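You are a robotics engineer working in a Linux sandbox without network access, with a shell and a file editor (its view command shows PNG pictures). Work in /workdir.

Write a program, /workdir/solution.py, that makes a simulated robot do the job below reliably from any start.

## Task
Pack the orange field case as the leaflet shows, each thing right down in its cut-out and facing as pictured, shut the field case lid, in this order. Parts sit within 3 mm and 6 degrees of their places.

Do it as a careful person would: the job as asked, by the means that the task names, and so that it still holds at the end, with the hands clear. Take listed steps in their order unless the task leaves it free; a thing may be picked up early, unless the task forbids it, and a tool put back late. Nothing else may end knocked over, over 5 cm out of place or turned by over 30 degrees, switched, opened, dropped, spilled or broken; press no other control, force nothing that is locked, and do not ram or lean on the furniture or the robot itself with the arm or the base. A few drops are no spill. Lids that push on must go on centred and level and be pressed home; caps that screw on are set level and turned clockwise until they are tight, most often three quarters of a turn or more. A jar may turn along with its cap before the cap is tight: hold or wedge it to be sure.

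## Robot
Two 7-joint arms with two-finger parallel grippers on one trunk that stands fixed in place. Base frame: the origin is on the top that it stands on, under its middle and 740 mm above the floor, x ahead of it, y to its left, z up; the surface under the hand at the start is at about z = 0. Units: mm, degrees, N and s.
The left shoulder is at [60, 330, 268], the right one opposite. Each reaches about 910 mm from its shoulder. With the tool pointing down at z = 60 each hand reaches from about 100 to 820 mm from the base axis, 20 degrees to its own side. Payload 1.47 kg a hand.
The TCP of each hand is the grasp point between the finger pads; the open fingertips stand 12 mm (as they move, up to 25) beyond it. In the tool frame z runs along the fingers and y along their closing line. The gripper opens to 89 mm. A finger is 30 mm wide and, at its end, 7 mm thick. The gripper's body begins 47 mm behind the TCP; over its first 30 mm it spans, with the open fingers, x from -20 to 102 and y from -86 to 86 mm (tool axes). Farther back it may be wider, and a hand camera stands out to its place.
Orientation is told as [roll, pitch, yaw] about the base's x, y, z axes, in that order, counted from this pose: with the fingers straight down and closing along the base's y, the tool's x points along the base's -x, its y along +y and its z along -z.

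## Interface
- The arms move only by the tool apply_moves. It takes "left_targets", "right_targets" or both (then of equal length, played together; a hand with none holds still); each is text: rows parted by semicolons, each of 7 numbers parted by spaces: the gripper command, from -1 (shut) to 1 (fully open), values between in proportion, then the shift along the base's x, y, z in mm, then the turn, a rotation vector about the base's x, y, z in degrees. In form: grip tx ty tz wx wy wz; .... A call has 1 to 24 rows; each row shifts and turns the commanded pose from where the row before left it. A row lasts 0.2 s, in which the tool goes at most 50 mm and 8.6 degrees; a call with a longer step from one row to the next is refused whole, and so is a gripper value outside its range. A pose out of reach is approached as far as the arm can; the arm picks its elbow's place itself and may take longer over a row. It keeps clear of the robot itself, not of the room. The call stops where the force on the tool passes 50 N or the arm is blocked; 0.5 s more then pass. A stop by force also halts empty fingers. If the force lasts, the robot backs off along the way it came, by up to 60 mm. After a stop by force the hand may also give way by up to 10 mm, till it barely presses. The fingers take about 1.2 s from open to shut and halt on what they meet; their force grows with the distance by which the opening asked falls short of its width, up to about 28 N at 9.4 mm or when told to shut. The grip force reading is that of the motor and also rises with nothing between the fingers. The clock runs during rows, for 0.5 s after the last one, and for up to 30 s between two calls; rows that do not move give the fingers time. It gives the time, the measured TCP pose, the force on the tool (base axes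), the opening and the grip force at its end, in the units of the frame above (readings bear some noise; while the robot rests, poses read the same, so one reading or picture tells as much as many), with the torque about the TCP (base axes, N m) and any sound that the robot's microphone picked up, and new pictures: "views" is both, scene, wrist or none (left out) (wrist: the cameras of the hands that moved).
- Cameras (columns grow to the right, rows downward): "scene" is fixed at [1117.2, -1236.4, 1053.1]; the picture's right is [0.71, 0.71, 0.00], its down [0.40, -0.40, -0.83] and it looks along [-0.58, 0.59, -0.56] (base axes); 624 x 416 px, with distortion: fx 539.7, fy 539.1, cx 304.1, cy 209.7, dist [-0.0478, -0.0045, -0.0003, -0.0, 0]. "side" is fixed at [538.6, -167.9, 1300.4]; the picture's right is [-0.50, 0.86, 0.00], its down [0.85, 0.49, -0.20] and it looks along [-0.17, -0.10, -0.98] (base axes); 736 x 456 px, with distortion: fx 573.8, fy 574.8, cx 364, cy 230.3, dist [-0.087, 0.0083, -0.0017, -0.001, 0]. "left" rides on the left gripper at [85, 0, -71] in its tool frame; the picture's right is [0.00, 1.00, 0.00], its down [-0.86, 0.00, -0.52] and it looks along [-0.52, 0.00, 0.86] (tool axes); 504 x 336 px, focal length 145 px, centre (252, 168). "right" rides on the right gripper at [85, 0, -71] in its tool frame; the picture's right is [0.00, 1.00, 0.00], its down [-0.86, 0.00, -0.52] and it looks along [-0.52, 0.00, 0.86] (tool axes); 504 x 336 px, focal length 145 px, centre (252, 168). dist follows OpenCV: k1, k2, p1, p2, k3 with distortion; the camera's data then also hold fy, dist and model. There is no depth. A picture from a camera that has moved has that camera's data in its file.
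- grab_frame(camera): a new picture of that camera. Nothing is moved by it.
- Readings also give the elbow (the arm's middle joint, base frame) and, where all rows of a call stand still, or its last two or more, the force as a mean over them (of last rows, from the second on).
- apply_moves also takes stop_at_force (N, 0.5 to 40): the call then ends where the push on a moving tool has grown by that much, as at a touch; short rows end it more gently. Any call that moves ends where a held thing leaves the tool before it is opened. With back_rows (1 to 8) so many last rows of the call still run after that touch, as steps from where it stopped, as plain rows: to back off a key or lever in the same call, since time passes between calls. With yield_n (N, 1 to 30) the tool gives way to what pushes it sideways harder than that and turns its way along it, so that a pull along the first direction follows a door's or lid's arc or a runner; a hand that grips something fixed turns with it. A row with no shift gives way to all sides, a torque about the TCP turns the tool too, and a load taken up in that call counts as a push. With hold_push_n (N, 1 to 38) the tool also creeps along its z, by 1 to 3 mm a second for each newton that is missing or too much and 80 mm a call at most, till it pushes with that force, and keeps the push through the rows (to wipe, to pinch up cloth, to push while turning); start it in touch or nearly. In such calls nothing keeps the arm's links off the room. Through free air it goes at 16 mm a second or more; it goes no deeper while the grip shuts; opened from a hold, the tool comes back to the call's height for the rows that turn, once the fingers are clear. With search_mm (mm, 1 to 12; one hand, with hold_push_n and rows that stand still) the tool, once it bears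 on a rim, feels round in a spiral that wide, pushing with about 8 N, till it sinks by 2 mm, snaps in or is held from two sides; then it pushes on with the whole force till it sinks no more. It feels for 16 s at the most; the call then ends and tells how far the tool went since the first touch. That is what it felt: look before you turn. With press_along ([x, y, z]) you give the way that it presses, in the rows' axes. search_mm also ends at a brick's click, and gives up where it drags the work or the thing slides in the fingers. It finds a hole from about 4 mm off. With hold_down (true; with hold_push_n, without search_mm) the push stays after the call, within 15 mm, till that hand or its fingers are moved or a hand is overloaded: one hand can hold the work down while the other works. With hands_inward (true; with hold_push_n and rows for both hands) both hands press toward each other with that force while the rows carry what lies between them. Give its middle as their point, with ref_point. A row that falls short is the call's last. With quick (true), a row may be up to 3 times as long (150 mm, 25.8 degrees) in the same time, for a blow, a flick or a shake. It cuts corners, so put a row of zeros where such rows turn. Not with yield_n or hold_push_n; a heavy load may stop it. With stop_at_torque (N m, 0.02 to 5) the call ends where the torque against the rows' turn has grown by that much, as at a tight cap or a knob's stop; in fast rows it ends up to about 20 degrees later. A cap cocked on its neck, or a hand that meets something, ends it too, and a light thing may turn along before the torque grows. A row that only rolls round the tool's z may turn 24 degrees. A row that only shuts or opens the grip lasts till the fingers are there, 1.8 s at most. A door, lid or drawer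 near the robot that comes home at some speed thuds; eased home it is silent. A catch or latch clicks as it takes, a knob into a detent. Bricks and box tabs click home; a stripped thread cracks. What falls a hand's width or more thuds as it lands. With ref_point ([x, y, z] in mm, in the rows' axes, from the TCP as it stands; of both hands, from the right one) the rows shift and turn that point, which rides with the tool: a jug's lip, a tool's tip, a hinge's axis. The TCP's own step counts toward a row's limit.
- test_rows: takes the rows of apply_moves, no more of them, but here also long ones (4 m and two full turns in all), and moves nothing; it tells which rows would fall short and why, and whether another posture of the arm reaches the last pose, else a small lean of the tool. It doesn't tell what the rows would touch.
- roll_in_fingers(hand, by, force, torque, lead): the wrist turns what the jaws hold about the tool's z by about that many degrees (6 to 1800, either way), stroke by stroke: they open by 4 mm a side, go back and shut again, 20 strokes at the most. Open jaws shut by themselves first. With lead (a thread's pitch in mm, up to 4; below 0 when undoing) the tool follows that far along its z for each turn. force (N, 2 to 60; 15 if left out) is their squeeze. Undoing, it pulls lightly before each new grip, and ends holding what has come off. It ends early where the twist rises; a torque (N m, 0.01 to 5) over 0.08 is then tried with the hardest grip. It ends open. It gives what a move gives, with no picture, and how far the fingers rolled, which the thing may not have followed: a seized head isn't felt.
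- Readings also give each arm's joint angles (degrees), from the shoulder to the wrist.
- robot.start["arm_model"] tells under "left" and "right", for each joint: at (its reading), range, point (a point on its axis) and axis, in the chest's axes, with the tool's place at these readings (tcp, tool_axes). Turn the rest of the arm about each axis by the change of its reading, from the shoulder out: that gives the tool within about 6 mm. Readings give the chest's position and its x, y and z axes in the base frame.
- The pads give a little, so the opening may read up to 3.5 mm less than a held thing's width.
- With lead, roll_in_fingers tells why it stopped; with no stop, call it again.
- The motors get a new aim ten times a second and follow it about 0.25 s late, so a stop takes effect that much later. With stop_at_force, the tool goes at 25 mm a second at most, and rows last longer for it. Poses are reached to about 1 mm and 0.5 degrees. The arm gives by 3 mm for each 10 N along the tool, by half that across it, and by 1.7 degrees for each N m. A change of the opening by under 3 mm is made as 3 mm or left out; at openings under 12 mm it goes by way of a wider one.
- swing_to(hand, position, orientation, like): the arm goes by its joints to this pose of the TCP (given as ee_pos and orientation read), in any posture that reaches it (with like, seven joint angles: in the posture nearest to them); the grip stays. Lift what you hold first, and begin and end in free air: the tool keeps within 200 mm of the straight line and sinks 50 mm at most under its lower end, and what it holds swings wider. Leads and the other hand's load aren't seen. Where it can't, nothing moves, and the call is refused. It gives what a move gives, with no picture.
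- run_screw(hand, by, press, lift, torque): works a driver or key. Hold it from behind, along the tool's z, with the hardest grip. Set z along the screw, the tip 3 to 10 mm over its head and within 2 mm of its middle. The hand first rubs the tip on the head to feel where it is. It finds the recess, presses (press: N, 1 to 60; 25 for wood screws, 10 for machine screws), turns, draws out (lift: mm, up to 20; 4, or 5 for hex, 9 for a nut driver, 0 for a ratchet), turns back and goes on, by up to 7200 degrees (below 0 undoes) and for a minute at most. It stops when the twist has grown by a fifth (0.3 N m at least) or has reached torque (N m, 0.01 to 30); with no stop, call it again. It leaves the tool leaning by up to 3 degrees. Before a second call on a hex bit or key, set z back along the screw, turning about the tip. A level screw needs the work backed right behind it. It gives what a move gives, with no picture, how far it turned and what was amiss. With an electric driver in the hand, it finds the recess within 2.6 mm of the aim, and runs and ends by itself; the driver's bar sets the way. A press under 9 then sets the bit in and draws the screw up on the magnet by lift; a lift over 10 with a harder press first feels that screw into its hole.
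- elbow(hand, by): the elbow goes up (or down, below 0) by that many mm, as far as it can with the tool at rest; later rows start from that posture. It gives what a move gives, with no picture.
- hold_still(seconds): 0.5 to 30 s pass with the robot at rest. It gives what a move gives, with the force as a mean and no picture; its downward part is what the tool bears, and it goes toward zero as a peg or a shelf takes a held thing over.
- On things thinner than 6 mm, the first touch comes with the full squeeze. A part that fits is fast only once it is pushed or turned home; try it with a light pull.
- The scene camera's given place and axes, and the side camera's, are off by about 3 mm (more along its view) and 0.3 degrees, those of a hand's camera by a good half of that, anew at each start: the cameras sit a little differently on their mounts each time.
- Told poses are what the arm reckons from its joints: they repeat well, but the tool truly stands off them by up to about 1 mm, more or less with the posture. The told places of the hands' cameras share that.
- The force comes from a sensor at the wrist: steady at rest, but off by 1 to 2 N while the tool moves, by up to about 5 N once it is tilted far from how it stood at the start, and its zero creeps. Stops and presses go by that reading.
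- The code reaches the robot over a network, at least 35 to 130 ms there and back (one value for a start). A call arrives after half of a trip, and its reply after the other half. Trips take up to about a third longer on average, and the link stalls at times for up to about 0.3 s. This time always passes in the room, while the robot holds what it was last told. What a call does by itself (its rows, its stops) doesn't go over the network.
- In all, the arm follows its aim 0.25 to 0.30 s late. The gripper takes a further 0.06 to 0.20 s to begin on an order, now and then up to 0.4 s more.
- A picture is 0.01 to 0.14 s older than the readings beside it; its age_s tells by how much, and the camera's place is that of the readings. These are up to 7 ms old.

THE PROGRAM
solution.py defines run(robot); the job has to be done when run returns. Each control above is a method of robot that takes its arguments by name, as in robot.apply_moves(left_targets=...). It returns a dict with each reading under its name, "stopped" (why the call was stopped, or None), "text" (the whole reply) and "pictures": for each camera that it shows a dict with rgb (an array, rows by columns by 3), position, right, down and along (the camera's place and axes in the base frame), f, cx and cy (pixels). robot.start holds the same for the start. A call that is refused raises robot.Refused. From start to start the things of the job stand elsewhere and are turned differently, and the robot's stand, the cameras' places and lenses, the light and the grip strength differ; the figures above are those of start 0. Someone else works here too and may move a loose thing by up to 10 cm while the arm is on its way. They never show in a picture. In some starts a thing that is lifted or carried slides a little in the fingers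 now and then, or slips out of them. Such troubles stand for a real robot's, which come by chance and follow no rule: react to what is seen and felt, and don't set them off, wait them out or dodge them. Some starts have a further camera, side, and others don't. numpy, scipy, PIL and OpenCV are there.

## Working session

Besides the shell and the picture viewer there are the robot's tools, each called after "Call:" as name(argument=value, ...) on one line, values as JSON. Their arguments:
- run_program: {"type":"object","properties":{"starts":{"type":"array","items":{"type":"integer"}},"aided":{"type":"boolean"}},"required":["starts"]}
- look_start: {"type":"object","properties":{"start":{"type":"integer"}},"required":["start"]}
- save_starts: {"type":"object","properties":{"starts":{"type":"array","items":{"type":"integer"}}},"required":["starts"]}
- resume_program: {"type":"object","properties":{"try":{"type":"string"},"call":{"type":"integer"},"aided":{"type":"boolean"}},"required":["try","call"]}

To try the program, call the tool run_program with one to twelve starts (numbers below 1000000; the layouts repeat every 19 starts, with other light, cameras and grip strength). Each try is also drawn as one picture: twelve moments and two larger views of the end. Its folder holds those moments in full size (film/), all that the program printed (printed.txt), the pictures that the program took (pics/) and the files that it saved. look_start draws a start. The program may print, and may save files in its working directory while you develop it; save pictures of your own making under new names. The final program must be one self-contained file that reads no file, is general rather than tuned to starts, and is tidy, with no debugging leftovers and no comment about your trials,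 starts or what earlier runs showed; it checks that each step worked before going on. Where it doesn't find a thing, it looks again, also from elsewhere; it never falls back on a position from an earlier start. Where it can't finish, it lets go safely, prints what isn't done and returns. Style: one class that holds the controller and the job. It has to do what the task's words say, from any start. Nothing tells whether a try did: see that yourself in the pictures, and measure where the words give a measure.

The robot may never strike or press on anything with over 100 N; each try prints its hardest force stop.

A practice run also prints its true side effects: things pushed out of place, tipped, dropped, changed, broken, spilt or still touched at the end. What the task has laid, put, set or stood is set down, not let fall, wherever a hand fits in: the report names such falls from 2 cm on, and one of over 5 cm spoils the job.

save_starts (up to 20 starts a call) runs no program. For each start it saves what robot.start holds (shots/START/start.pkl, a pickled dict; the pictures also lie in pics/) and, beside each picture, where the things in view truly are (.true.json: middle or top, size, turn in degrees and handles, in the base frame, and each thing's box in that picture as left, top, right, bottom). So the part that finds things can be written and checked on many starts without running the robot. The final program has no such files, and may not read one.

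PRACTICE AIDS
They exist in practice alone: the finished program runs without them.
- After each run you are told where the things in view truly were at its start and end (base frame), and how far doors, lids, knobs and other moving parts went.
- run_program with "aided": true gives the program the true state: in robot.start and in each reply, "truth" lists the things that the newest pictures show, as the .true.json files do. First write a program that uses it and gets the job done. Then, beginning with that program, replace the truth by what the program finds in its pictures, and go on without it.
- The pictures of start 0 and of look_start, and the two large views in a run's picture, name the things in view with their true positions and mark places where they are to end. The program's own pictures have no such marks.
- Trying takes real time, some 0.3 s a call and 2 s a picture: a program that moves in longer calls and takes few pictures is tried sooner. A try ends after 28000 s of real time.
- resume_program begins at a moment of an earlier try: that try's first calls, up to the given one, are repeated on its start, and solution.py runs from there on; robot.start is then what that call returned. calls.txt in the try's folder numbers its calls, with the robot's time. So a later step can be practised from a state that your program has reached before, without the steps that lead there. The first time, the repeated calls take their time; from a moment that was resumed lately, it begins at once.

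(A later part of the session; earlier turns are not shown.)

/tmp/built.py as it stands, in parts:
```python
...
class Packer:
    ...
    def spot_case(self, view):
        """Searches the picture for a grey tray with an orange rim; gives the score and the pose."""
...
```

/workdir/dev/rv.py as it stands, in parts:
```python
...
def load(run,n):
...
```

```bash
cd /workdir; cat src/4_move.py src/5_look.py src/6_plan.py
```

```text
    # ---- The arms and the room that they need

    def pose(self, hand='right'):
        return tool_pose(self.now[hand + '_ee_pos'], self.now[hand + '_orientation'])

    def forward(self, hand, joints):
        """For rows of joint angles: the tool's poses, and a point on each joint's axis with its direction."""
        arm, points, axes = self.arms[hand], [], []
        pose = np.tile(frame(self.now['chest position'], np.transpose(self.now['chest axes'])), (len(joints), 1, 1))
        for point, axis, angles in zip(np.array(arm['point']), unit(np.array(arm['axis'])), (joints - arm['at']).T):
            points.append(pose[:, :3, :3] @ point + pose[:, :3, 3])
            axes.append(pose[:, :3, :3] @ axis)
            link = nudge(np.outer(angles, np.r_[0, 0, 0, axis]))
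            link[:, :3, 3] = point - link[:, :3, :3] @ point
            pose = pose @ link
        return pose @ frame(arm['tcp'], np.transpose(arm['tool_axes'])), np.stack(points, 1), np.stack(axes, 1)

    def inverse(self, hand, poses):
        """Joint angles, the points on the joints' axes, and which poses are within easy reach.

        The elbow is up; the third joint does much of the turning outward, which keeps the shoulder off the lid."""
        side, free = 1 if hand == 'right' else -1, [0, 1, 3, 4, 5, 6]
        wrist = drawn_back(poses, 250)[:, :3, 3] - self.arms[hand]['point'][0]
        bearing, yaw = np.degrees(np.arctan2(wrist[:, 1], wrist[:, 0])), np.degrees(np.arctan2(-poses[:, 0, 1], poses[:, 1, 1]))
        joints = np.tile([0., 0, 0, 120, 0, 60, 0], (len(poses), 1))
        joints[:, 2] = .6 * np.minimum(side * bearing - 15, 0)
        joints[:, 0], joints[:, 6] = side * bearing - joints[:, 2], side * ((bearing - yaw) % 360 - 180)
        links, open_ = np.zeros((len(poses), 7, 3)), np.arange(len(poses))
        for _ in range(20):
            if len(open_):
                reached, links[open_], axes = self.forward(hand, joints[open_])
                twist = Rotation.from_matrix(poses[open_, :3, :3] @ reached[:, :3, :3].transpose(0, 2, 1)).as_rotvec()
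                error = np.c_[poses[open_, :3, 3] - reached[:, :3, 3], 200 * twist]
                rows = np.concatenate([np.cross(axes, reached[:, None, :3, 3] - links[open_]), 200 * axes], 2)[:, free]
                step = np.degrees(np.linalg.solve(rows @ rows.transpose(0, 2, 1) + 25 * np.eye(6), rows @ error[..., None]))[..., 0]
                joints[np.ix_(open_, free)] += step * np.minimum(1, 25 / (abs(step).max(1, keepdims=True) + 1e-9))
                open_ = open_[abs(error).max(1) > 1]
        easy = ((joints > (-150, -100, -90, 22, -110, 10, -150)) & (joints < (150, 100, 90, 183, 110, 160, 150))).all(1)
        easy[open_] = False
        return joints, links, easy

    @staticmethod
    def body_points():
        """Points on the gripper's body and its camera, in the tool's frame."""
        across = [-52, -26, 0, 26, 52]
        camera = [(x, y, z) for x, z in ((50, -85), (70, -78), (86, -69), (102, -60), (115, -83), (90, -100)) for y in (-17, 0, 17)]
        return np.r_[lattice([-27, 0, 27], across, [-47, -65]), lattice([-35, 0, 35], across, [-85, -115, -145]),
                     lattice([-62, -48], [-16, 0, 16], [-80, -102, -125]), camera]

    def hand_points(self, opening):
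        tip, half = fingertip(opening), opening / 2
        span, back = (np.interp(opening, [0, 31, 62, 89], values) for values in ([52, 66, 79, 86], [42, 44, 54, 66]))
        profile = [(half + out, tip - behind) for out, behind in ((0, 0), (7, 0), (8, 6), (13, 12), (14, 20), (18, 30), (25, 40), (33, 52))]
        profile += [(span, -back), (span - 10, -back - 25)]
        return np.r_[[(x, side * y, z) for y, z in profile for side in (-1, 1) for x in (-15, -5, 5, 15)], self.body_points()]

    def obstacles(self, hand, but=()):
        other = self.pose('left' if hand == 'right' else 'right')
        fixed = [(self.board @ frame((0, 0, BOARD / 2)), np.array((140, 390, BOARD / 2))), (other @ frame((30, 0, -140)), np.array((90., 90, 160)))]
        return fixed + self.room_solids() + self.case_solids() + self.thing_solids(but)

    def clearance(self, hand, poses, points, solids):
        """For each tool pose the least gap of the arm and of these points on the tool, -1 out of reach; and the joint angles."""
        joints, gap = np.zeros((len(poses), 7)), np.full(len(poses), -1.)
        for chunk in np.array_split(np.arange(len(poses)), len(poses) // 1000 + 1):
            world = carry(poses[chunk], points)
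            gap[chunk] = np.minimum(self.gaps(world, solids, 25.), world[..., 2]).min(1)
        clear = gap > -3
        joints[clear], links, easy = self.inverse(hand, poses[clear])
        share = np.linspace(0, 1, 8)[:, None]
        arm = np.concatenate([links[:, 3:4] * share + links[:, 5:6] * (1 - share), carry(poses[clear], lattice([0], [0], range(-250, -160, 25)))], 1)
        arm_gap = np.minimum(self.gaps(arm, solids, 80.), arm[..., 2]) - np.where(np.arange(arm.shape[1]) < 8, 55, 46)
        gap[clear] = np.where(easy, np.minimum(gap[clear], arm_gap.min(1, initial=25)), -9)
        return gap, joints

    def between(self, hand, start, end, step):
        """Poses from start to end, about a step apart; the wrist turns the way that its joint allows."""
        ends = []
        for pose in (start, end):
            wrist = drawn_back(pose, 250)[:3, 3] - self.arms[hand]['point'][0]
            angles, bearing = tool_angles(pose), np.degrees(np.arctan2(wrist[1], wrist[0]))
            ends.append(np.r_[pose[:3, 3], angles[:2], bearing + (angles[2] - bearing) % 360])
        change = ends[1] - ends[0]
        count = int(max(np.linalg.norm(change[:3]), 6 * np.linalg.norm(change[3:])) / step) + 1
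        return [tool_pose(row[:3], row[3:]) for row in np.linspace(*ends, count + 1)[1:]]

    def route(self, hand, start, goal, points, solids):
        """The corners of a clear way for the tool, as low and as direct as may be, or None."""
        middle = self.case[0, 3]
        for height in (0, 100, 130, 170, 230, 330):
            for lane in (0, middle + 30, middle + 90):
                corners = [start] + [moved(end, [max(lane - end[0, 3], 0), 0, max(height - end[2, 3], 0), 0, 0, 0]) for end in (start, goal)] + [goal]
                path = np.array([start] + [pose for a, b in zip(corners, corners[1:]) for pose in self.between(hand, a, b, 10)])
                gap, joints = self.clearance(hand, path, points, solids)
                along = np.arange(len(path))
                wanted = np.minimum(np.minimum(gap[0] + along, gap[-1] + along[::-1]) - 3, 9)
                if gap[-1] > 0 and (gap > wanted).all() and abs(np.diff(joints[gap > -3], axis=0)).max(initial=0) < 20:
                    return corners
        return None

    # ---- Moving

    def send(self, hand, rows, **options):
        """Plays rows of a shift and a turn; tells whether they ran to their end."""
        rows = [' '.join('%.3f' % value for value in (self.opening[hand] / 44.5 - 1, *row)) for row in rows]
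        for first in range(0, len(rows), 24):
            reply = self.robot.apply_moves(**{hand + '_targets': ';'.join(rows[first:first + 24])}, **options)
            self.now.update(reply, heard=reply.get('heard'))
            if self.held and self.now[self.held.hand + '_gripper_width'] < self.held.width - 8 or 'left the tool' in str(reply['stopped']):
                self.lose_hold()
            if reply['stopped']:
                return False
        return True

    def follow(self, hand, corners, step=42., **options):
        path = [self.pose(hand)]
        for corner in corners:
            path += self.between(hand, path[-1], corner, step) + [corner] * (corner is not corners[-1])
        return self.send(hand, [difference(b, a) for a, b in zip(path, path[1:])], **options)

    def feel_to(self, hand, goal, force=6., step=4.):
        """Goes slowly toward the goal; tells whether it got there without a touch."""
        return self.follow(hand, [goal], step, stop_at_force=force)

    def settle(self, hand, goal):
        for _ in range(5):
            error = difference(goal, self.pose(hand))
            if abs(error).max() < .25 or not self.follow(hand, [goal], 5, stop_at_force=6):
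                break

    def grip(self, hand, opening):
        self.opening[hand] = min(opening, 89)
        self.send(hand, [np.zeros(6)])

    def tool_points(self, hand):
        """Points on the hand and on what it holds."""
        if self.held and self.held.hand == hand:
            return self.loaded_points(self.held.thing.kind, self.held.width, self.held.pose)
        return self.hand_points(self.now[hand + '_gripper_width'])

    def loaded_points(self, kind, width, pose):
        """Points on a hand and on the thing in it, with room for the thing to slide."""
        shell = carry(pose, self.shell(kind))
        return np.r_[self.hand_points(width), shell, shell + (0, 0, 8)]

    def shell(self, kind):
        return lattice(*[np.linspace(-half, half, int(half / 10) + 2) for half in self.models[kind].half])

    def try_travel(self, hand, goal):
        corners = self.route(hand, self.pose(hand), goal, self.tool_points(hand), self.obstacles(hand))
        if corners and not self.follow(hand, [b for a, b in zip(corners, corners[1:]) if not np.allclose(a, b)]):
            raise Setback('the way was blocked')
        return corners is not None

    def travel(self, hand, goal):
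        if not self.try_travel(hand, goal):
            raise Setback('there is no clear way')

    def swing(self, hand, goal):
        """Goes to a pose in free air by the joints."""
        like = self.inverse(hand, goal[None])[0][0]
        self.now.update(self.robot.swing_to(hand=hand, position=goal[:3, 3].tolist(), orientation=tool_angles(goal).tolist(), like=like.tolist()))

    def straighten(self, hand):
        """Brings the elbow back if it has wandered from where the plans have it."""
        pose = self.pose(hand)
        if not self.held and abs(self.now[hand + '_joint angles'][2] - self.inverse(hand, pose[None])[0][0, 2]) > 10:
            self.swing(hand, pose)

    def park(self, hand):
        self.travel(hand, tool_pose(PARKED[hand]))

    # ---- Looking

    def look(self):
        reply = self.robot.grab_frame(camera='right')
        self.now.update(reply)
        return self.make_view(reply['pictures']['right'], self.pose(), self.now['right_gripper_width'])

    def try_look(self, pose):
        """A picture from this pose, in a list that is empty if the hand can't get there."""
        if not self.try_travel('right', pose):
            return []
        self.straighten('right')
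        return [self.look()]

    def look_from(self, base, places):
        return [view for x, y, height, yaw in places for view in self.try_look(base @ tool_pose((x, y, height), (0, 0, yaw)))]

    def look_at(self, place, side):
        """A near picture of the place, as much from that side as the arm can."""
        spots = np.r_[lattice([65], [-125, -65, 0, 65, 125], [0]), lattice([10, -45], [0], [0])]
        poses = np.array([tool_pose((*place[:2], place[2] + height), (0, 0, yaw)) @ frame(-spot)
                          for height in (80, 120, 170) for yaw in range(45, 316, 45) for spot in spots])
        gap, joints = self.clearance('right', poses, self.tool_points('right'), self.obstacles('right'))
        eyes = carry(poses, [(85, 0, -71)])[:, 0]
        sight = np.linspace(eyes, np.broadcast_to(place + (0, 0, 20), eyes.shape), 30)
        hidden = (self.gaps(sight, self.case_solids(), 10.) < 3).any(0)
        cost = (np.linalg.norm(unit(eyes - place) - unit(np.asarray(side, float)), axis=1) + np.linalg.norm(eyes - place, axis=1) / 250
                + abs(joints[:, 6]) / 400 + hidden)
        for k in np.flatnonzero(gap > 15)[np.argsort(cost[gap > 15])][:8]:
            views = self.try_look(poses[k])
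            if views:
                return views
        return []

    def find_case(self):
        """Finds the case from above, then measures it and the camera's mount from nearer; gives the near pictures."""
        before = self.case
        for shift in ((0, 0, 0), (-60, 120, 0), (40, -120, 0)):
            self.swing('right', tool_pose(np.add(PARKED['right'], shift)))
            view = self.look()
            score, case = self.spot_case(view)
            if score > .7:
                self.case = case
                self.fit_case([view], (4, 2))
                self.board = self.case if before is None else self.board
                views = self.look_from(self.case, CASE_VIEWS)
                if self.fit_case([view] + views, (10, 5, 3, 2, 1.5), calibrate=True) > .5:
                    return views
        raise Setback('the open case is not to be seen')

    def check_case(self, view):
        """Follows the case if it has been shifted a little; tells whether it is there."""
        before = self.case
        for reaches in ((2.5, 1.5), (12, 6, 3, 2, 1.5)):
            share = self.fit_case([view], reaches)
            self.log_case(share, before)
            if share > .4:
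                return True
            self.case = before
        return False

    def loose(self):
        return [thing for thing in self.things if thing.slot is None and not (self.held and self.held.thing is thing)]

    def update_things(self, views, around=None, radius=700.):
        """Forgets the loose things that aren't where they were, and searches for the missing ones."""
        for thing in self.loose():
            if thing.pose is not None and (around is None or np.linalg.norm(thing.pose[:2, 3] - around) < radius):
                share, area = self.agreement(thing.kind, thing.pose, views, self.occluders(thing.pose[:3, 3], [thing]))
                if share < .5 and area > 150:
                    thing.pose = None
        for thing in sorted(self.loose(), key=lambda thing: not self.models[thing.kind].walls):
            if thing.pose is None:
                thing.pose = self.search(thing.kind, views, self.board[:2, 3] if around is None else around, radius + 120)
                thing.tried = []

    def survey(self, views=()):
        """Searches the table, from other sides too if a thing is missing."""
        for height, yaw in ((170, 180), (190, 130), (150, 230)):
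            views = list(views)[-9:] + self.look_from(self.board, [(x, y, height, yaw) for x, y in TABLE_VIEWS])
            self.update_things(views)
            if all(thing.pose is not None for thing in self.loose()):
                return

    def inspect(self, thing):
        """Measures the thing from near by, searching for it anew if it isn't there."""
        for _ in range(4):
            if thing.pose is None:
                self.survey()
            if thing.pose is None:
                break
            place, views, there = thing.pose[:3, 3], [], False
            level = thing.pose[:3, 2] * (1, 1, 0)
            sides = [(0, .5, 1), (0, -.5, 1)] if np.linalg.norm(level) < .7 else np.outer((1, -1), unit(level)) + (0, 0, 1)
            for side in [*sides, (1, 0, 1), (-1, 0, 1)]:
                views += self.look_at(place, side)
                if len(views) > 1:
                    there, certain = self.measure(thing, views)
                    if certain or not there:
                        break
            if not there:
                thing.pose = None
            self.update_things(views, place[:2], 140.)
            if there and thing.pose is not None:
                return
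        raise Setback('the %s is not to be found' % thing.kind)

    # ---- Planning

    def grasp_costs(self, thing, hand, poses, allowed=True, approach=APPROACHES[0], ways=()):
        """How awkward each grasp is with the thing at each of the poses; infinite where it can't be made.

        The ways are changes of the tool's pose that have to be clear as well."""
        model, solids, (spare, roll) = self.models[thing.kind], self.obstacles(hand, [thing]), approach
        tools = poses[:, None] @ model.grasps
        allowed = allowed & (abs(tools[..., 2, 1]) < (.2 if model.round else .6)) & (tools[..., 2, 2] < -.55) & (abs(roll) * model.widths < 600)
        tools = tools @ about(frame(PADS), (0, 0, 0, roll, 0, 0))
        costs = np.full(tools.shape[:2], np.inf)
        for width in np.unique(model.widths):
            chosen, points = allowed & (model.widths == width), self.hand_points(width + spare)
            gap, joints = self.clearance(hand, tools[chosen], points, solids)
            for way in ways:
                clear = gap > .5
                gap[clear] = np.minimum(gap[clear], self.clearance(hand, way(tools[chosen][clear]), points, solids)[0])
            awkward = 6 / (abs(gap) + 1) + 4 * (1 + tools[chosen][:, 2, 2]) + (joints[:, 6] / 130) ** 6
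            awkward += 30 / (abs(joints[:, 3]) + 1) + 40 / (abs(joints[:, 5]) + 1) + (joints[:, 4] / 70) ** 4
            costs[chosen] = np.where(gap > .5, awkward, np.inf)
        return costs + model.dislike + 6 * (hand == 'left')

    def taking_costs(self, thing, hand, poses):
        """The costs of picking the thing up, by approach, pose and grasp; what has failed before costs more."""
        ways = [lambda tools, move=move, distance=distance: move(tools, distance) for move in (drawn_back, raised) for distance in (20, 45)]
        costs = np.array([self.grasp_costs(thing, hand, poses, True, approach, ways) + 2.5 * bool(k) + abs(approach[1]) / 4
                          for k, approach in enumerate(APPROACHES)])
        for other, tool in thing.tried:
            apart = (poses[:, None] @ self.models[thing.kind].grasps - tool)[..., :3, :] * (20, 20, 20, 1)
            costs += 8 * (np.linalg.norm(apart, axis=(2, 3)) < 8) * (other == hand)
        return costs

    def free_places(self, thing):
        """Poses in which the thing may be set down for a new grasp, and how awkward each is."""
        model, solids, poses = self.models[thing.kind], self.thing_solids([thing]) + self.case_solids()[:1], []
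        for side in (-1, 1):
            for ys, count in (([230, 280, 330], 2), ([470], 1)):
                spots = carry(self.board, lattice([-75, -25, 25, 75], side * np.array(ys), [25]))
                worth = self.gaps(spots, solids, 100.) - np.abs(np.linalg.norm(spots[:, :2] - (60, -330), axis=1) - 430) / 20
                for _ in range(count):
                    spot = spots[worth.argmax()]
                    worth[np.linalg.norm(spots - spot, axis=1) < 80] = -99
                    poses += [frame(spot, turn(0, 0, yaw) @ axes) for axes in model.rests for yaw in range(0, 360, 45)]
        poses = np.array(poses)
        ground = self.ground(poses[:, :3, 3])
        poses[:, 2, 3] = ground + self.height(thing.kind, poses)
        room = self.gaps(carry(poses, self.shell(thing.kind)), solids).min(1)
        awkward = 40 / np.maximum(room, 1) + np.linalg.norm(poses[:, :2, 3] - thing.pose[:2, 3], axis=1) / 400
        return poses[room > 10], (awkward + 3 * (poses[:, 2, 2] < .7) + (ground == 0))[room > 10]

    def plan(self, thing, slot=None, away_from=None):
        """The first move on the cheapest way to the cut-out, or else to a free place away from a point; None if there is none."""
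        model, pose = self.models[thing.kind], thing.pose
        if model.round and abs(pose[2, 2]) < .9:
            pose = pose @ frame(axes=turn(0, 0, np.degrees(np.arctan2(pose[2, 1], pose[2, 0]))))
        starts = np.array([pose @ frame(axes=axes) for axes in model.equals])
        goals = np.array([self.place(slot) @ frame(axes=axes) for axes in model.equals[::6]] if slot is not None else []).reshape(-1, 4, 4)
        ends = self.grasp_costs(thing, 'right', goals, model.inserting, APPROACHES[1], [lambda tools: raised(tools, 45)])
        take = self.taking_costs(thing, 'right', starts)
        step = self.first_move(thing, 'right', starts, take[:2], goals, ends, 24.)
        if step:
            step.slot = slot
            return step
        places, awkward = self.free_places(thing)
        holds = self.grasp_costs(thing, 'right', places)
        if slot is None:
            onward = awkward + np.where(np.linalg.norm(places[:, :2, 3] - away_from[:2], axis=1) < 170, np.inf, 20 * (places[:, 2, 2] < .7))
        else:
            to_go = finish = ends.min(0)
            for _ in range(4):
                onward = (holds + to_go).min(1) + awkward + 10
                to_go = np.minimum(finish, (holds + onward[:, None]).min(0, initial=np.inf))
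        return (self.first_move(thing, 'right', starts, take, places, holds + onward[:, None])
                or self.first_move(thing, 'left', starts, self.taking_costs(thing, 'left', starts), places,
                                   self.grasp_costs(thing, 'left', places) + onward[:, None]))

    def first_move(self, thing, hand, starts, take, goals, ends, limit=np.inf):
        """The cheapest pair of a grasp and a place to let go that has a clear way between them."""
        model, solids = self.models[thing.kind], self.obstacles(hand, [thing])
        total = take.min((0, 1)) + ends
        for _ in range(30):
            if not total.min(initial=np.inf) < limit:
                return None
            goal, k = np.unravel_index(total.argmin(), total.shape)
            approach, start = np.unravel_index(take[..., k].argmin(), take.shape[:2])
            (spare, roll), grasp, width = APPROACHES[approach], model.grasps[k], model.widths[k]
            tool, release = starts[start] @ grasp @ about(frame(PADS), (0, 0, 0, roll, 0, 0)), goals[goal] @ grasp
            way_out = np.array([drawn_back(release, 20), drawn_back(release, 45)])
            if (self.clearance(hand, way_out, self.hand_points(width + 6), solids)[0].min() > 0
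                    and self.route(hand, raised(tool, 45), raised(release, 45), self.loaded_points(thing.kind, width, np.linalg.inv(grasp)), solids)):
                return Record(thing=thing, hand=hand, start=starts[start], grasp=grasp, tool=tool, width=width, spare=spare, goal=goals[goal], slot=None)
            total[:, k] += 1.5
            total[goal] += .5
            total[goal, k] = np.inf
        return None

    def make_room(self, thing):
        """A move that takes a neighbour out of the thing's way."""
        others = [other for other in self.loose() if other is not thing and other.pose is not None]
        gaps = [self.gaps(carry(thing.pose, self.shell(thing.kind)), [(other.pose, self.models[other.kind].half)]).min() for other in others]
        for gap, other in sorted(zip(gaps, others), key=lambda pair: pair[0]):
            if gap < 130:
                self.inspect(other)
                step = self.plan(other, away_from=thing.pose[:3, 3])
                if step:
                    return step
        raise Setback('the %s can not be grasped' % thing.kind)
```

```bash
cd /workdir; cat src/7_job.py src/8_debug.py src/9_tail.py; cat dev/rv.py dev/rig.py dev/build.sh
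```

```text
    # ---- Handling

    def lose_hold(self):
        """Reckons with the thing lying under the hand."""
        held, self.held = self.held, None
        if held:
            held.thing.pose = self.pose(held.hand) @ held.pose
            held.thing.pose[2, 3] = self.ground(held.thing.pose[:3, 3]) + self.height(held.thing.kind, held.thing.pose)
        raise Setback('the fingers lost their hold')

    def still_there(self, thing):
        views, solids = [self.look()], self.occluders(thing.pose[:3, 3], [thing])
        pose = self.fit_flat(thing.kind, thing.pose, views, solids)
        share, area = self.agreement(thing.kind, pose, views, solids)
        self.log_there(thing, pose, share, area)
        return area < 150 or share > .5 and np.linalg.norm((pose - thing.pose)[:3, 3]) < 4.5

    def pick(self, step):
        thing, hand, tool = step.thing, step.hand, step.tool
        thing.pose = step.start
        thing.tried.append((hand, step.start @ step.grasp))
        self.grip(hand, step.width + step.spare)
        self.travel(hand, drawn_back(tool, 45))
        if hand == 'right' and not self.still_there(thing):
            raise Setback('the %s is no longer where it was' % thing.kind)
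        self.settle(hand, drawn_back(tool, 45))
        if not (self.feel_to(hand, drawn_back(tool, 20)) and self.feel_to(hand, tool)):
            raise Setback('the fingers met something on their way to the %s' % thing.kind)
        self.settle(hand, tool)
        self.grip(hand, 0)
        if abs(self.now[hand + '_gripper_width'] - step.width + 1) > 4:
            self.grip(hand, step.width + step.spare)
            raise Setback('the fingers did not close on the %s as they should' % thing.kind)
        slack = np.linalg.inv(self.pose(hand)) @ tool
        pitch = np.degrees(np.arctan2(slack[0, 2], slack[2, 2]))
        self.held = Record(thing=thing, hand=hand, origin=thing.pose, width=step.width,
                           pose=frame(slack[:3, 3] * (1, 0, 1), turn(0, pitch, 0)) @ np.linalg.inv(step.grasp))
        if step.slot is not None:
            view = self.look()
            pose, share = self.fit_held(view, self.held.pose, (3, 0, 0, 0, 0, 0))
            self.log_hold('grip', view, pose, share)
            self.held.pose = pose if share > .4 else self.held.pose
        if not self.follow(hand, [raised(self.pose(hand), 45)], 15, stop_at_force=10):
            raise Setback('the %s does not come free' % thing.kind)

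    def fit_held(self, view, pose, freedom):
        """Fits the held thing's top; poses and freedoms are in the tool's frame, and the pads keep it centred and square."""
        fitted, share = self.fit_top(self.held.thing.kind, view.tool @ pose, [view], [], freedom, view.tool @ frame(PADS))
        return np.linalg.inv(view.tool) @ fitted, share

    def check_hold(self, view):
        """Follows the held thing if it has slid down or swivelled in the fingers."""
        held, kind = self.held, self.held.thing.kind
        pose, share = self.fit_held(view, held.pose, (3, 0, 0, 0, 0, 0))
        self.log_hold('hover', view, pose, share)
        if share > .55 and abs(pose[0, 3] - held.pose[0, 3]) < .8:
            held.pose = (pose + held.pose) / 2
            return
        guesses = np.array([about(frame(PADS), (0, 0, down, 0, pitch, 0)) @ held.pose for down in (0, 3, 6, 9) for pitch in (0, -8, 8)])
        rough = np.linalg.inv(view.tool) @ self.climb(kind, view.tool @ guesses, [view], [], (0, 0, 2, 0, 3, 0), 8, view.tool[:3, :3])
        held.pose, share = max((self.fit_held(view, guess, (.1, 0, 3, 0, 1, 0)) for guess in (rough, *guesses[::3])), key=lambda fit: fit[1])
        self.log_hold('slid', view, held.pose, share)

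    def tool_for(self, pose, height):
        """Where the tool has to be for the held thing to be that high above the pose."""
        return raised(pose, height) @ np.linalg.inv(self.held.pose)

    def let_go(self, spare):
        held, self.held = self.held, None
        held.thing.pose = self.pose(held.hand) @ held.pose
        self.grip(held.hand, held.width + spare)
        self.follow(held.hand, [drawn_back(self.pose(held.hand), 45)], 15)

    def set_down(self, pose):
        hand = self.held.hand
        self.travel(hand, self.tool_for(pose, 45))
        if self.feel_to(hand, self.tool_for(pose, 12), 4.):
            self.feel_to(hand, self.tool_for(pose, -8), 4., 1.5)
        self.let_go(10)

    def lower(self, goal):
        """Lowers the held thing till it bears on something; gives its height above the goal."""
        depth = FOAM - FLOOR
        for height in (depth + 8, depth + 5.5, depth + 3):
            self.feel_to('right', self.tool_for(goal, height), 4., 3.)
            self.log_aim(goal, height)
        for force in (4., 6.):
            self.feel_to('right', self.tool_for(goal, -6), force, 1.5)
            height = (self.pose() @ self.held.pose - goal)[2, 3]
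            if height < 1.5 or height > depth - 3:
                break
        self.log_aim(goal, -1)
        return height

    def insert(self, slot, goal):
        """Puts the held thing into its cut-out; where it meets the rim, it is lifted and tried a little to one side."""
        held, depth = self.held, FOAM - FLOOR
        way = np.linalg.inv(self.place(slot)) @ goal
        self.travel('right', self.tool_for(goal, 45))
        for poke in POKES:
            self.feel_to('right', self.tool_for(goal, depth + 13), 4.)
            view = self.look()
            self.check_hold(view)
            if not self.check_case(view):
                raise Setback('the case is no longer where it was')
            goal = self.place(slot) @ way
            height = self.lower(moved(goal, np.r_[aim(view.tool, (*poke, 0)), 0, 0, 0]))
            if height < depth - 8:
                self.let_go(6)
                return
            if abs(height - depth) > 1.5:
                held.pose = self.fit_held(view, frame((0, 0, height - depth)) @ held.pose, (3, 0, 0, 0, 0, 0))[0]
                self.log_hold('rim', view, held.pose, 0)
        raise Setback('the %s does not go into its cut-out' % held.thing.kind)

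    def sits(self, kind, pose, slot):
        place = self.place(slot)
        return np.linalg.norm((pose - place)[:3, 3]) < 2.2 and self.same_way(kind, pose, place, 9 if self.models[kind].round else 4)

    def seen_seated(self, thing, slot, views):
        """Whether the pictures show the thing down in its cut-out, the right way round."""
        kind, place = thing.kind, self.place(slot)
        solids = self.occluders(place[:3, 3], [thing], 0.)
        pose, share = self.fit_top(kind, place, views, solids, (3, 3, 0, 0, 0, 3))
        marks = max(self.mark_score(kind, pose @ frame(axes=axes), views, solids) for axes in self.models[kind].equals)
        self.log_seat(kind, pose, place, share, marks, self.agreement(kind, pose, views, solids)[0])
        return share > .45 and marks > .1 and self.sits(kind, pose, slot) and self.agreement(kind, pose, views, solids)[0] > .5

    def transfer(self, step):
        if step.hand == 'left':
            self.park('right')
        self.pick(step)
        if step.slot is None:
            self.set_down(step.goal)
        else:
            self.insert(step.slot, step.goal)
        step.thing.tried = []
        if step.hand == 'left':
            self.park('left')

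    def free_hands(self):
        """Sets down what is held, where it came from if that can be, and takes the hands up."""
        for back in (True, False):
            try:
                if self.held and back:
                    self.set_down(self.held.origin)
                elif self.held:
                    self.feel_to(self.held.hand, raised(self.pose(self.held.hand), -self.pose(self.held.hand)[2, 3]), 4., 2.)
                    self.let_go(10)
            except Setback as setback:
                print('While letting go,', setback)
        for hand in ('right', 'left'):
            if self.pose(hand)[2, 3] < 100:
                self.feel_to(hand, raised(drawn_back(self.pose(hand), 20), 30), 15.)

    # ---- The job

    def regain_view(self):
        """Makes sure of the case's place after a setback."""
        self.grip('right', 89)
        self.try_travel('left', tool_pose(PARKED['left']))
        if not any(self.check_case(view) for view in self.look_from(self.case, CASE_VIEWS[:1])):
            self.find_case()
        for thing in self.things:
            if thing.slot is not None:
                thing.pose = self.place(thing.slot)

    def pack(self, slot):
        """Brings a thing into this cut-out, by way of new grasps if need be."""
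        kind, place, upset = LEAFLET[slot][0], self.place(slot)[:3, 3], False
        for _ in range(14):
            thing = min((thing for thing in self.loose() if thing.kind == kind),
                        key=lambda thing: -1 if thing.pose is None else np.linalg.norm(thing.pose[:3, 3] - place))
            try:
                if upset:
                    self.regain_view()
                self.grip('right', 89)
                self.inspect(thing)
                seated, upset = self.sits(kind, thing.pose, slot), False
                if not seated:
                    step = self.plan(thing, slot) or self.make_room(thing)
                    self.log_step(step)
                    self.transfer(step)
                    seated = step.slot is not None and self.seen_seated(thing, slot, [self.look()])
                if seated:
                    thing.slot, thing.pose = slot, self.place(slot)
                    return
            except (Setback, self.robot.Refused) as setback:
                print('Trying again, as', setback)
                self.free_hands()
                upset = True
        raise Setback('the %s could not be packed' % kind)

    def pack_all(self):
        """Fills the cut-outs in the leaflet's order, then looks them all over and mends what isn't right."""
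        for _ in range(3):
            for slot in range(len(LEAFLET)):
                if all(thing.slot != slot for thing in self.things):
                    self.pack(slot)
            self.grip('right', 89)
            views = self.look_from(self.case, PACKED_VIEWS)
            self.fit_case(views, (2.5, 1.5))
            for thing in self.things:
                if not self.seen_seated(thing, thing.slot, views):
                    thing.slot = None
            if not self.loose():
                return
        raise Setback('not everything sits in its cut-out')

    def tab_pose(self, angle, lean, deep, forward):
        """The tool's pose on the lid's tab; deep and forward tell where on the pads the tab lies."""
        tab = carry(frame(HINGE, turn(0, -angle, 0)), [(225.5, 0, 16)])[0]
        return self.case @ tool_pose(tab, (0, -lean, 180)) @ frame((15 - forward, 0, deep - fingertip(TAB)))

    def swing_lid(self, angles, hold):
        """Takes the tab and carries it along its arc, giving way to what pulls along the lid or its hinge."""
        idle, give = np.array(self.now['right_ft_force']), np.zeros(6)
        self.grip('right', 0)
        if abs(self.now['right_gripper_width'] - TAB) > 5:
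            raise Setback("the fingers did not close on the lid's tab")
        for angle in angles:
            goal = moved(self.tab_pose(angle, *hold), give)
            if not (self.follow('right', [goal], 12) if angle > 4 else self.feel_to('right', goal, 20., 2.)):
                break
            across = self.case[:3, :3] @ turn(0, -angle, 0)[:, 2]
            force = self.now['right_ft_force'] - idle
            give[:3] += .15 * (force - across * (force @ across))
            self.log_lid(angle, force, give)

    def lower_lid(self):
        """Pulls the open lid upright by its tab, shifts the grip and takes the lid down."""
        self.grip('right', TAB + 24)
        self.travel('right', drawn_back(self.tab_pose(LID_OPEN, *TAB_HIGH), 40))
        self.straighten('right')
        if not self.feel_to('right', self.tab_pose(LID_OPEN, *TAB_HIGH), 4.):
            raise Setback("the fingers met something on their way to the lid's tab")
        self.settle('right', self.tab_pose(LID_OPEN, *TAB_HIGH))
        self.swing_lid((96, 90, 84), TAB_HIGH)
        self.grip('right', TAB + 22)
        self.follow('right', [self.tab_pose(84, *TAB_LOW)], 12)
        self.swing_lid([*range(78, 0, -6), -1.5], TAB_LOW)

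    def press_lid(self):
        """Takes the tab of a lid that is down, and presses it home."""
        self.follow('right', [raised(self.tab_pose(0, *TAB_LOW), 120)])
        self.feel_to('right', self.tab_pose(1, *TAB_LOW), 4.)
        self.swing_lid([-4], TAB_LOW)

    def latched(self):
        """Whether the lid, held by its tab, is down and stays so under a light pull."""
        self.log_lid('end', self.now['right_ft_force'], self.now['heard'])
        self.grip('right', TAB + 10)
        self.grip('right', 0)
        down = abs(difference(self.pose(), self.tab_pose(0, *TAB_LOW))[:3]).max() < 14 and abs(self.now['right_gripper_width'] - TAB) < 5
        return down and not self.feel_to('right', raised(self.pose(), 7), 4., 1.)

    def shut_lid(self):
        is_open = True
        for _ in range(4):
            try:
                self.lower_lid() if is_open else self.press_lid()
                if self.latched():
                    return
            except (Setback, self.robot.Refused) as setback:
                print('Trying again, as', setback)
            finally:
                self.log_lid('pull', self.pose()[:3, 3], self.now['heard'])
                self.grip('right', TAB + 24)
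                self.follow('right', [drawn_back(self.pose(), 60)], 20)
            self.follow('right', [raised(self.pose(), 400 - self.pose()[2, 3]), tool_pose(PARKED['right'])])
            is_open = self.spot_case(self.look())[0] > .7
            if is_open:
                self.regain_view()
        raise Setback('the lid is not latched')

    def run(self):
        try:
            self.swing('left', tool_pose(PARKED['left']))
            views = self.find_case()
            self.board = self.case
            self.balance_white(views)
            self.survey(views)
            self.pack_all()
            self.shut_lid()
            print('The case is packed and its lid is latched.')
        except (Setback, self.robot.Refused) as setback:
            self.free_hands()
            missing = [kind for slot, (kind, *_) in enumerate(LEAFLET) if all(thing.slot != slot for thing in self.things)]
            print('Stopped, as %s. Not done: %s.' % (setback, ', '.join(['packing the ' + kind for kind in missing] + ['shutting the lid'])))

    def say(self, *a):
        with open('log.txt', 'a') as f:
            print('%4.0f' % self.now['time'], *[np.round(np.array(x, float), 2).tolist() if isinstance(x, (np.ndarray, float, np.floating)) else x for x in a], file=f)

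    def true(self, kind, near):
        word = {'green box': 'green prop', 'purple box': 'purple', 'red pot': 'red filter', 'teal pot': 'teal', 'pink pot': 'pink'}.get(kind, kind)
        T = [t for t in self.now.get('truth') or [] if word in t['name'] and 'size' in t]
        if not T: return ''
        t = min(T, key=lambda t: np.linalg.norm(np.array(t['centre']) - near))
        return 'TRUE-EST %s y%s T%s' % (np.round(np.array(t['centre']) - near, 1).tolist(), t['yaw'], t.get('tilt'))

    def keep(self, view, tag):
        import pickle
        self.n = getattr(self, 'n', 0) + 1
        d = {k: v for k, v in vars(view).items() if k not in ('shares', 'evidence', 'free')}; d['rgb'] = view.rgb.astype(np.uint8); d['kind'] = None
        pickle.dump(dict(view=d, tag=tag, time=self.now['time'], case=self.case, board=self.board, mount=self.mount, white=self.white, truth=self.now.get('truth'), things=[dict(vars(t)) for t in self.things],
                         held=self.held and {k: (v.kind if k == 'thing' else v) for k, v in vars(self.held).items()}, now={k: v for k, v in self.now.items() if k not in ('pictures', 'text')}), open('v%03d.pkl' % self.n, 'wb'))

    def log_hold(self, tag, view, pose, share):
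        self.say(' ', tag, difference(pose, self.held.pose)[[0, 2, 4]], 'at', np.r_[pose[[0, 2], 3], np.degrees(np.arcsin(pose[0, 2]))], share, 'w', self.now['right_gripper_width'], self.true(self.held.thing.kind, (view.tool @ pose)[:3, 3]), 'v', self.n)

    def log_there(self, thing, pose, share, area):
        self.say('  there', (pose - thing.pose)[:3, 3], share, round(area), self.true(thing.kind, thing.pose[:3, 3]), 'v', self.n)

    def log_case(self, share, before):
        self.say('  case', difference(self.case, before)[[0, 1, 5]], share)

    def log_aim(self, goal, height):
        self.say('  aim' if height > 0 else '  low', difference(self.pose() @ self.held.pose, goal), *(() if height > 0 else ('J', np.round(self.now['right_joint angles']).astype(int).tolist())))

    def log_seat(self, kind, pose, place, share, marks, agree):
        self.say('  seat', kind, difference(pose, place)[[0, 1, 5]], share, marks, agree, 'v', self.n)

    def log_step(self, step):
        self.say('STEP', step.thing.kind, step.hand, 'w', step.width, step.spare, 'from', (step.start - self.board)[:3, 3].round(), step.start[2, :3], tool_angles(step.tool).round(), 'to',
                 step.slot if step.slot is not None else ((step.goal - self.board)[:3, 3].round().tolist(), step.goal[2, :3].round().tolist()), tool_angles(step.goal @ step.grasp).round(), np.array(self.dbg_m, float), 'v', self.n)

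    def log_lid(self, angle, force, give):
        self.say('  lid', angle, force, give if not isinstance(give, np.ndarray) else give[:3])

    _look, _measure, _send, _search, _free_hands = look, measure, send, search, free_hands

    def free_hands(self):
        import sys
        self.say('SETBACK', sys.exc_info()[1], 'v', self.n)
        self._free_hands()

    def look(self):
        import sys
        view = self._look(); f = sys._getframe(1); self.keep(view, (f.f_back if f.f_code.co_name == 'try_look' else f).f_code.co_name); return view

    def measure(self, thing, views):
        r = self._measure(thing, views); self.dbg_m = self.dbg
        if not all(r) and hasattr(self, 'n'): self.say('  measure', thing.kind, [bool(x) for x in r], np.array(self.dbg, float), 'v', self.n)
        return r

    def search(self, kind, views, around, radius):
        r = self._search(kind, views, around, radius)
        if hasattr(self, 'n') and (r is None or any(t.slot is not None for t in self.things) or radius < 600): self.say('  search', kind, None if r is None else (r - self.board)[:3, 3].round(), 'v', self.n)
        return r

    def send(self, hand, rows, **options):
        r = self._send(hand, rows, **options)
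        if not r and 'as much as was asked' not in self.now['stopped']: self.say('  STOP', self.now['stopped'][:150], self.pose(hand)[:3, 3].round(), np.round(self.now[hand + '_joint angles']))
        if self.now['heard']: self.say('  HEARD', self.now['heard'])
        return r


def run(robot):
    Packer(robot).run()
from rig import *
def load(run,n):
    d=pickle.load(open('/workdir/runs/%s/v%03d.pkl'%(run,n),'rb'))
    s=load.s=getattr(load,'s',None) or Packer(types.SimpleNamespace(start=START))
    s.case,s.board,s.mount,s.white=d['case'],d['board'],d['mount'],d['white']; s.now.update(d['now'])
    s.things=[Record(**t) for t in d['things']]
    v=Record(**d['view']); v.rgb=v.rgb.astype(np.float32); v.shares=None; s.mask_gripper(v); v.tag=d['tag']; v.truth=d['truth']; v.time=d['time']
    s.held=None
    if d['held']:
        h=Record(**d['held']); c=[t for t in s.things if t.kind==h.thing and t.slot is None and t.pose is not None]
        h.thing=min(c,key=lambda t:np.linalg.norm(t.pose-h.origin)); s.held=h
    return s,v
def count(run): return len(glob.glob('/workdir/runs/%s/v*.pkl'%run))
def tags(run): return [pickle.load(open('/workdir/runs/%s/v%03d.pkl'%(run,n),'rb'))['tag'] for n in range(1,count(run)+1)]
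def crop(s,v,centre,r=60,sc=4,pts=None,dots=None):
    c=np.round(s.project(v,centre)).astype(int); o=c-r
    M=np.array([[sc,0,(.5-o[0])*sc-.5],[0,sc,(.5-o[1])*sc-.5]],float)
    im=cv2.warpAffine(255*(v.rgb/255)**.8,M,(2*r*sc,2*r*sc),flags=cv2.INTER_CUBIC).clip(0,255).astype(np.uint8)
    for P,col in ((pts,(255,0,0)),(dots,(255,255,0))):
        if P is not None:
            for p in P: cv2.circle(im,tuple(np.round((M[:,:2]@p+M[:,2])*16).astype(int)),16,col,-1,cv2.LINE_AA,4)
    return im
import glob,time,types,sys
from data import *
from mont import mont
src=''.join(open(f).read() for f in sorted(glob.glob('/workdir/src/[0-9]_*.py')))
open('/tmp/built.py','w').write(src); sys.path.insert(0,'/tmp')
from built import *
START=pickle.load(open('/workdir/shots/0/start.pkl','rb'))
CAL=pickle.load(open('/workdir/dev/cal.pkl','rb'))
NAME={'green':'green box','purple':'purple box','red':'red pot','teal':'teal pot','pink':'pink pot'}
def kname(n):
    k=kind_of(n); return NAME.get(k,k)
def setup(k):
    s=Packer(types.SimpleNamespace(start=START)); s.case,s.mount=CAL[k]; s.board=s.case.copy(); s.dbg=[]
    V=views(k); W=[s.make_view(p,p['tool'],p['width']) for p in V]
    for p,w in zip(V,W): w.tag=p['tag']; w.truth=p['truth']
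    s.balance_white(W[1:5]); s.off=s.case[:3,3]-np.round(s.case[:3,3],-1)
    return s,W
def true_of(s,W,kind,pose):
    T=[t for w in W for t in w.truth if kname(t['name'])==kind and 'size' in t]
    return min(T,key=lambda t:np.linalg.norm(np.array(t['centre'])-pose[:3,3]))
def err(s,t,kind,pose):
    d=pose[:3,3]-s.off-t['centre']; tilt=np.degrees(np.arccos(np.clip(pose[2,2],-1,1)))
    yaw=np.degrees(np.arctan2(pose[1,0],pose[0,0]))-t['yaw']-(-90 if kind=='pack' else 180)
    per=180 if kind in('hub','green box','purple box') else 360
    yaw=0 if 'pot' in kind else (yaw+per/2)%per-per/2
    return d,tilt-t.get('tilt',0),yaw
def draw(s,v,things,sc=2):
    im=cv2.resize(255*(v.rgb/255)**.8,None,fx=sc,fy=sc,interpolation=cv2.INTER_CUBIC).clip(0,255).astype(np.uint8)
    for kind,pose in things:
        h=s.models[kind].half; C=lattice([-1,1],[-1,1],[-1,1]); uv=(s.project(v,carry(pose,C*h))+.5)*sc-.5
        for i in range(8):
            for j in range(i):
                if abs(C[i]-C[j]).sum()==2: cv2.line(im,tuple(np.round(uv[i]*16).astype(int)),tuple(np.round(uv[j]*16).astype(int)),(255,0,0) if C[i,0]+C[j,0]==2 and C[i,2]+C[j,2]==2 else (255,255,0) if C[i,2]+C[j,2]==2 else (0,255,255),1,cv2.LINE_AA,4)
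    return im
PAL=dict(mat=(20,70,40),wood=(110,90,60),orange=(255,120,0),black=(0,0,0),white=(255,255,255),cream=(255,240,160),olive=(150,190,150),blue=(60,120,255),green=(0,255,0),purple=(160,0,255),yellow=(255,255,0),red=(255,0,0),teal=(0,220,220),pink=(255,130,200))
def classes(s,v):
    e=s.evidence(v).reshape(len(COLOURS),*v.free.shape); im=np.array([PAL[c] for c in COLOURS],float)[e.argmax(0)]; im[e.max(0)<=0]=(90,90,110); return im
cd /workdir; cat src/[0-9]_*.py > solution.py; python -m py_compile solution.py
```

```bash
cd /workdir/dev; export OMP_NUM_THREADS=1 OPENBLAS_NUM_THREADS=1; cat mont.py; cat > t12.py <<'E'
from rv import *
ims=[]
for n in (1,2,3):
    s,v=load('016_start12',n)
    sc,case=s.spot_case(v); print(n,sc,case[:3,3],np.degrees(np.arctan2(case[1,0],case[0,0])))
    ims.append(v.rgb.astype(np.uint8))
cv2.imwrite('/tmp/a.png',np.concatenate(ims,1)[...,::-1])
E
python t12.py; cat ../runs/016_start12/printed.txt; grep -n -A40 'STEP green' ../runs/016_start7/log.txt | cut -c1-260 | head -120
```

```text
import sys,cv2,numpy as np
def mont(ims,cols,scale=1.0,out='/tmp/a.png',bgr=False):
    ims=[cv2.resize(i,None,fx=scale,fy=scale,interpolation=cv2.INTER_CUBIC) if scale!=1 else i for i in ims]
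    h=max(i.shape[0] for i in ims); w=max(i.shape[1] for i in ims)
    rows=(len(ims)+cols-1)//cols
    W=np.zeros((rows*h,cols*w,3),np.uint8)
    for k,i in enumerate(ims):
        if i.ndim==2: i=np.dstack([i]*3)
        W[k//cols*h:k//cols*h+i.shape[0],k%cols*w:k%cols*w+i.shape[1]]=np.clip(i,0,255)
    cv2.imwrite(out,W if bgr else W[...,::-1])
if __name__=='__main__':
    mont([cv2.imread(f) for f in sys.argv[3:]],int(sys.argv[1]),float(sys.argv[2]),bgr=True)
1 1.1370697 [  72. -250.    0.] 2.0
2 1.9128478 [  60. -241.    0.] 0.0
3 1.3180673 [  60. -238.    0.] 0.0
Stopped, as the open case is not to be seen. Not done: packing the drone, packing the pack, packing the pack, packing the pack, packing the pack, packing the hub, packing the green box, packing the purple box, packing the camera, packing the checker, packing the red pot, packing the teal pot, packing the pink pot, shutting the lid.
78: 357 STEP green box right w 22.0 11 from [-55.0, 176.0, 28.0] [0.0, 0.0, 1.0] [20.0, -0.0, 180.0] to ([25.0, -280.0, 28.0], [0.0, 0.0, 1.0]) [0.0, 0.0, 180.0] [0.8, 2325.93, 0.94, 1.0, 0.94] v 56
79- 367   there [-0.12, -0.25, -0.0] 0.86 2162 TRUE-EST [-0.4, -0.3, 0.5] y180.0 T0 v 57
80- 375 SETBACK the fingers met something on their way to the green box v 57
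81- 385   case [0.31, 0.41, -0.01] 1.0
82: 396 STEP green box right w 22.0 11 from [-55.0, 176.0, 28.0] [-0.0, -0.0, 1.0] [-20.0, 0.0, -0.0] to ([25.0, -280.0, 28.0], [0.0, 0.0, 1.0]) [0.0, 0.0, 180.0] [0.8, 2331.23, 0.94, 1.0, 0.94] v 60
83- 410   there [-0.28, 0.03, -0.0] 0.88 2204 TRUE-EST [-0.5, 0.0, 0.5] y180.0 T0 v 61
84- 418 SETBACK the fingers met something on their way to the green box v 61
85- 430   case [0.27, 0.1, -0.02] 1.0
86: 440 STEP green box right w 22.0 11 from [-55.0, 176.0, 28.0] [0.0, 0.0, 1.0] [20.0, -0.0, 180.0] to ([25.0, -280.0, 28.0], [0.0, 0.0, 1.0]) [0.0, 0.0, 180.0] [0.8, 2322.71, 0.96, 1.0, 0.96] v 64
87- 448   there [-0.38, -0.07, -0.0] 0.75 2378 TRUE-EST [-0.7, -0.1, 0.5] y180.0 T0 v 65
88- 456 SETBACK the fingers met something on their way to the green box v 65
89- 465   case [-0.46, -0.25, -0.01] 1.0
90: 475 STEP green box right w 22.0 11 from [-55.0, 176.0, 28.0] [0.0, 0.0, 1.0] [20.0, -0.0, 180.0] to ([25.0, -280.0, 28.0], [0.0, 0.0, 1.0]) [0.0, 0.0, 180.0] [0.81, 2335.69, 0.95, 1.0, 0.95] v 68
91- 483   there [0.45, 0.08, -0.0] 0.87 1880 TRUE-EST [-0.5, -0.1, 0.5] y180.0 T0 v 69
92- 491 SETBACK the fingers met something on their way to the green box v 69
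93- 499   case [0.24, 0.09, 0.0] 1.0
94: 510 STEP green box right w 22.0 11 from [-55.0, 176.0, 28.0] [-0.0, -0.0, 1.0] [-20.0, 0.0, -0.0] to ([25.0, -280.0, 28.0], [0.0, 0.0, 1.0]) [0.0, 0.0, 180.0] [0.8, 2339.04, 0.94, 1.0, 0.94] v 72
95- 525   there [-0.29, -0.02, -0.0] 0.88 1904 TRUE-EST [-0.3, -0.2, 0.5] y180.0 T0 v 73
96- 540 SETBACK the fingers did not close on the green box as they should v 73
97- 552   case [-0.22, -0.45, 0.06] 1.0
98- 580 STEP pink pot right w 28.0 12 from [39.0, 189.0, 28.0] [-0.0, -0.0, 1.0] [-0.0, -20.0, -128.0] to ([25.0, -280.0, 28.0], [0.0, 0.0, 1.0]) [0.0, -20.0, 135.0] [1.0, 645.15, 0.93, 1.0, 0.93] v 78
99- 586   there [-0.69, -0.26, 0.0] 1.0 379 TRUE-EST [-0.6, -0.1, -0.0] y112.0 T0 v 79
100- 642 STEP checker right w 26.0 12 from [9.0, 263.0, 27.0] [0.0, 0.0, 1.0] [-0.0, 0.0, -53.0] to ([-75.0, 470.0, 18.0], [0.0, 0.0, 1.0]) [0.0, 0.0, 180.0] [0.85, 1451.62, 0.98, 1.0, 0.98] v 83
101- 651   there [0.17, -0.17, 0.0] 0.88 1359 TRUE-EST [-0.3, -0.1, -0.0] y-53.0 T0 v 84
102- 706 STEP red pot right w 28.0 12 from [69.0, 268.0, 28.0] [-0.0, 0.0, 1.0] [-0.0, -0.0, -124.0] to ([75.0, 470.0, 19.0], [0.0, 0.0, 1.0]) [0.0, 0.0, -90.0] [0.91, 650.51, 0.87, 1.0, 0.87] v 88
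103- 714   there [-0.05, -0.32, 0.0] 0.85 597 TRUE-EST [-0.3, -0.2, -0.0] y-79.0 T0 v 89
104- 767 STEP purple box right w 22.0 12 from [-48.0, 336.0, 28.0] [0.0, 0.0, 1.0] [0.0, -20.0, 165.0] to ([-75.0, -330.0, 28.0], [0.0, 0.0, 1.0]) [0.0, -20.0, 135.0] [0.98, 2379.65, 0.91, 1.0, 0.91] v 93
105- 774   there [1.6, -0.76, -0.0] 0.96 1675 TRUE-EST [-0.3, -0.4, 0.5] y165.0 T0 v 94
106- 817 SETBACK the green box can not be grasped v 96
107- 829   case [0.06, 0.21, -0.03] 1.0
108- 840 SETBACK the green box can not be grasped v 99
109- 852   case [0.08, 0.13, -0.01] 1.0
110- 863 SETBACK the green box can not be grasped v 102
111- 875   case [0.02, -0.16, 0.02] 1.0
112- 886 SETBACK the green box can not be grasped v 105
113- 898   case [-0.06, 0.11, 0.02] 1.0
114- 909 SETBACK the green box can not be grasped v 108
115- 909 SETBACK the green box could not be packed v 108
```

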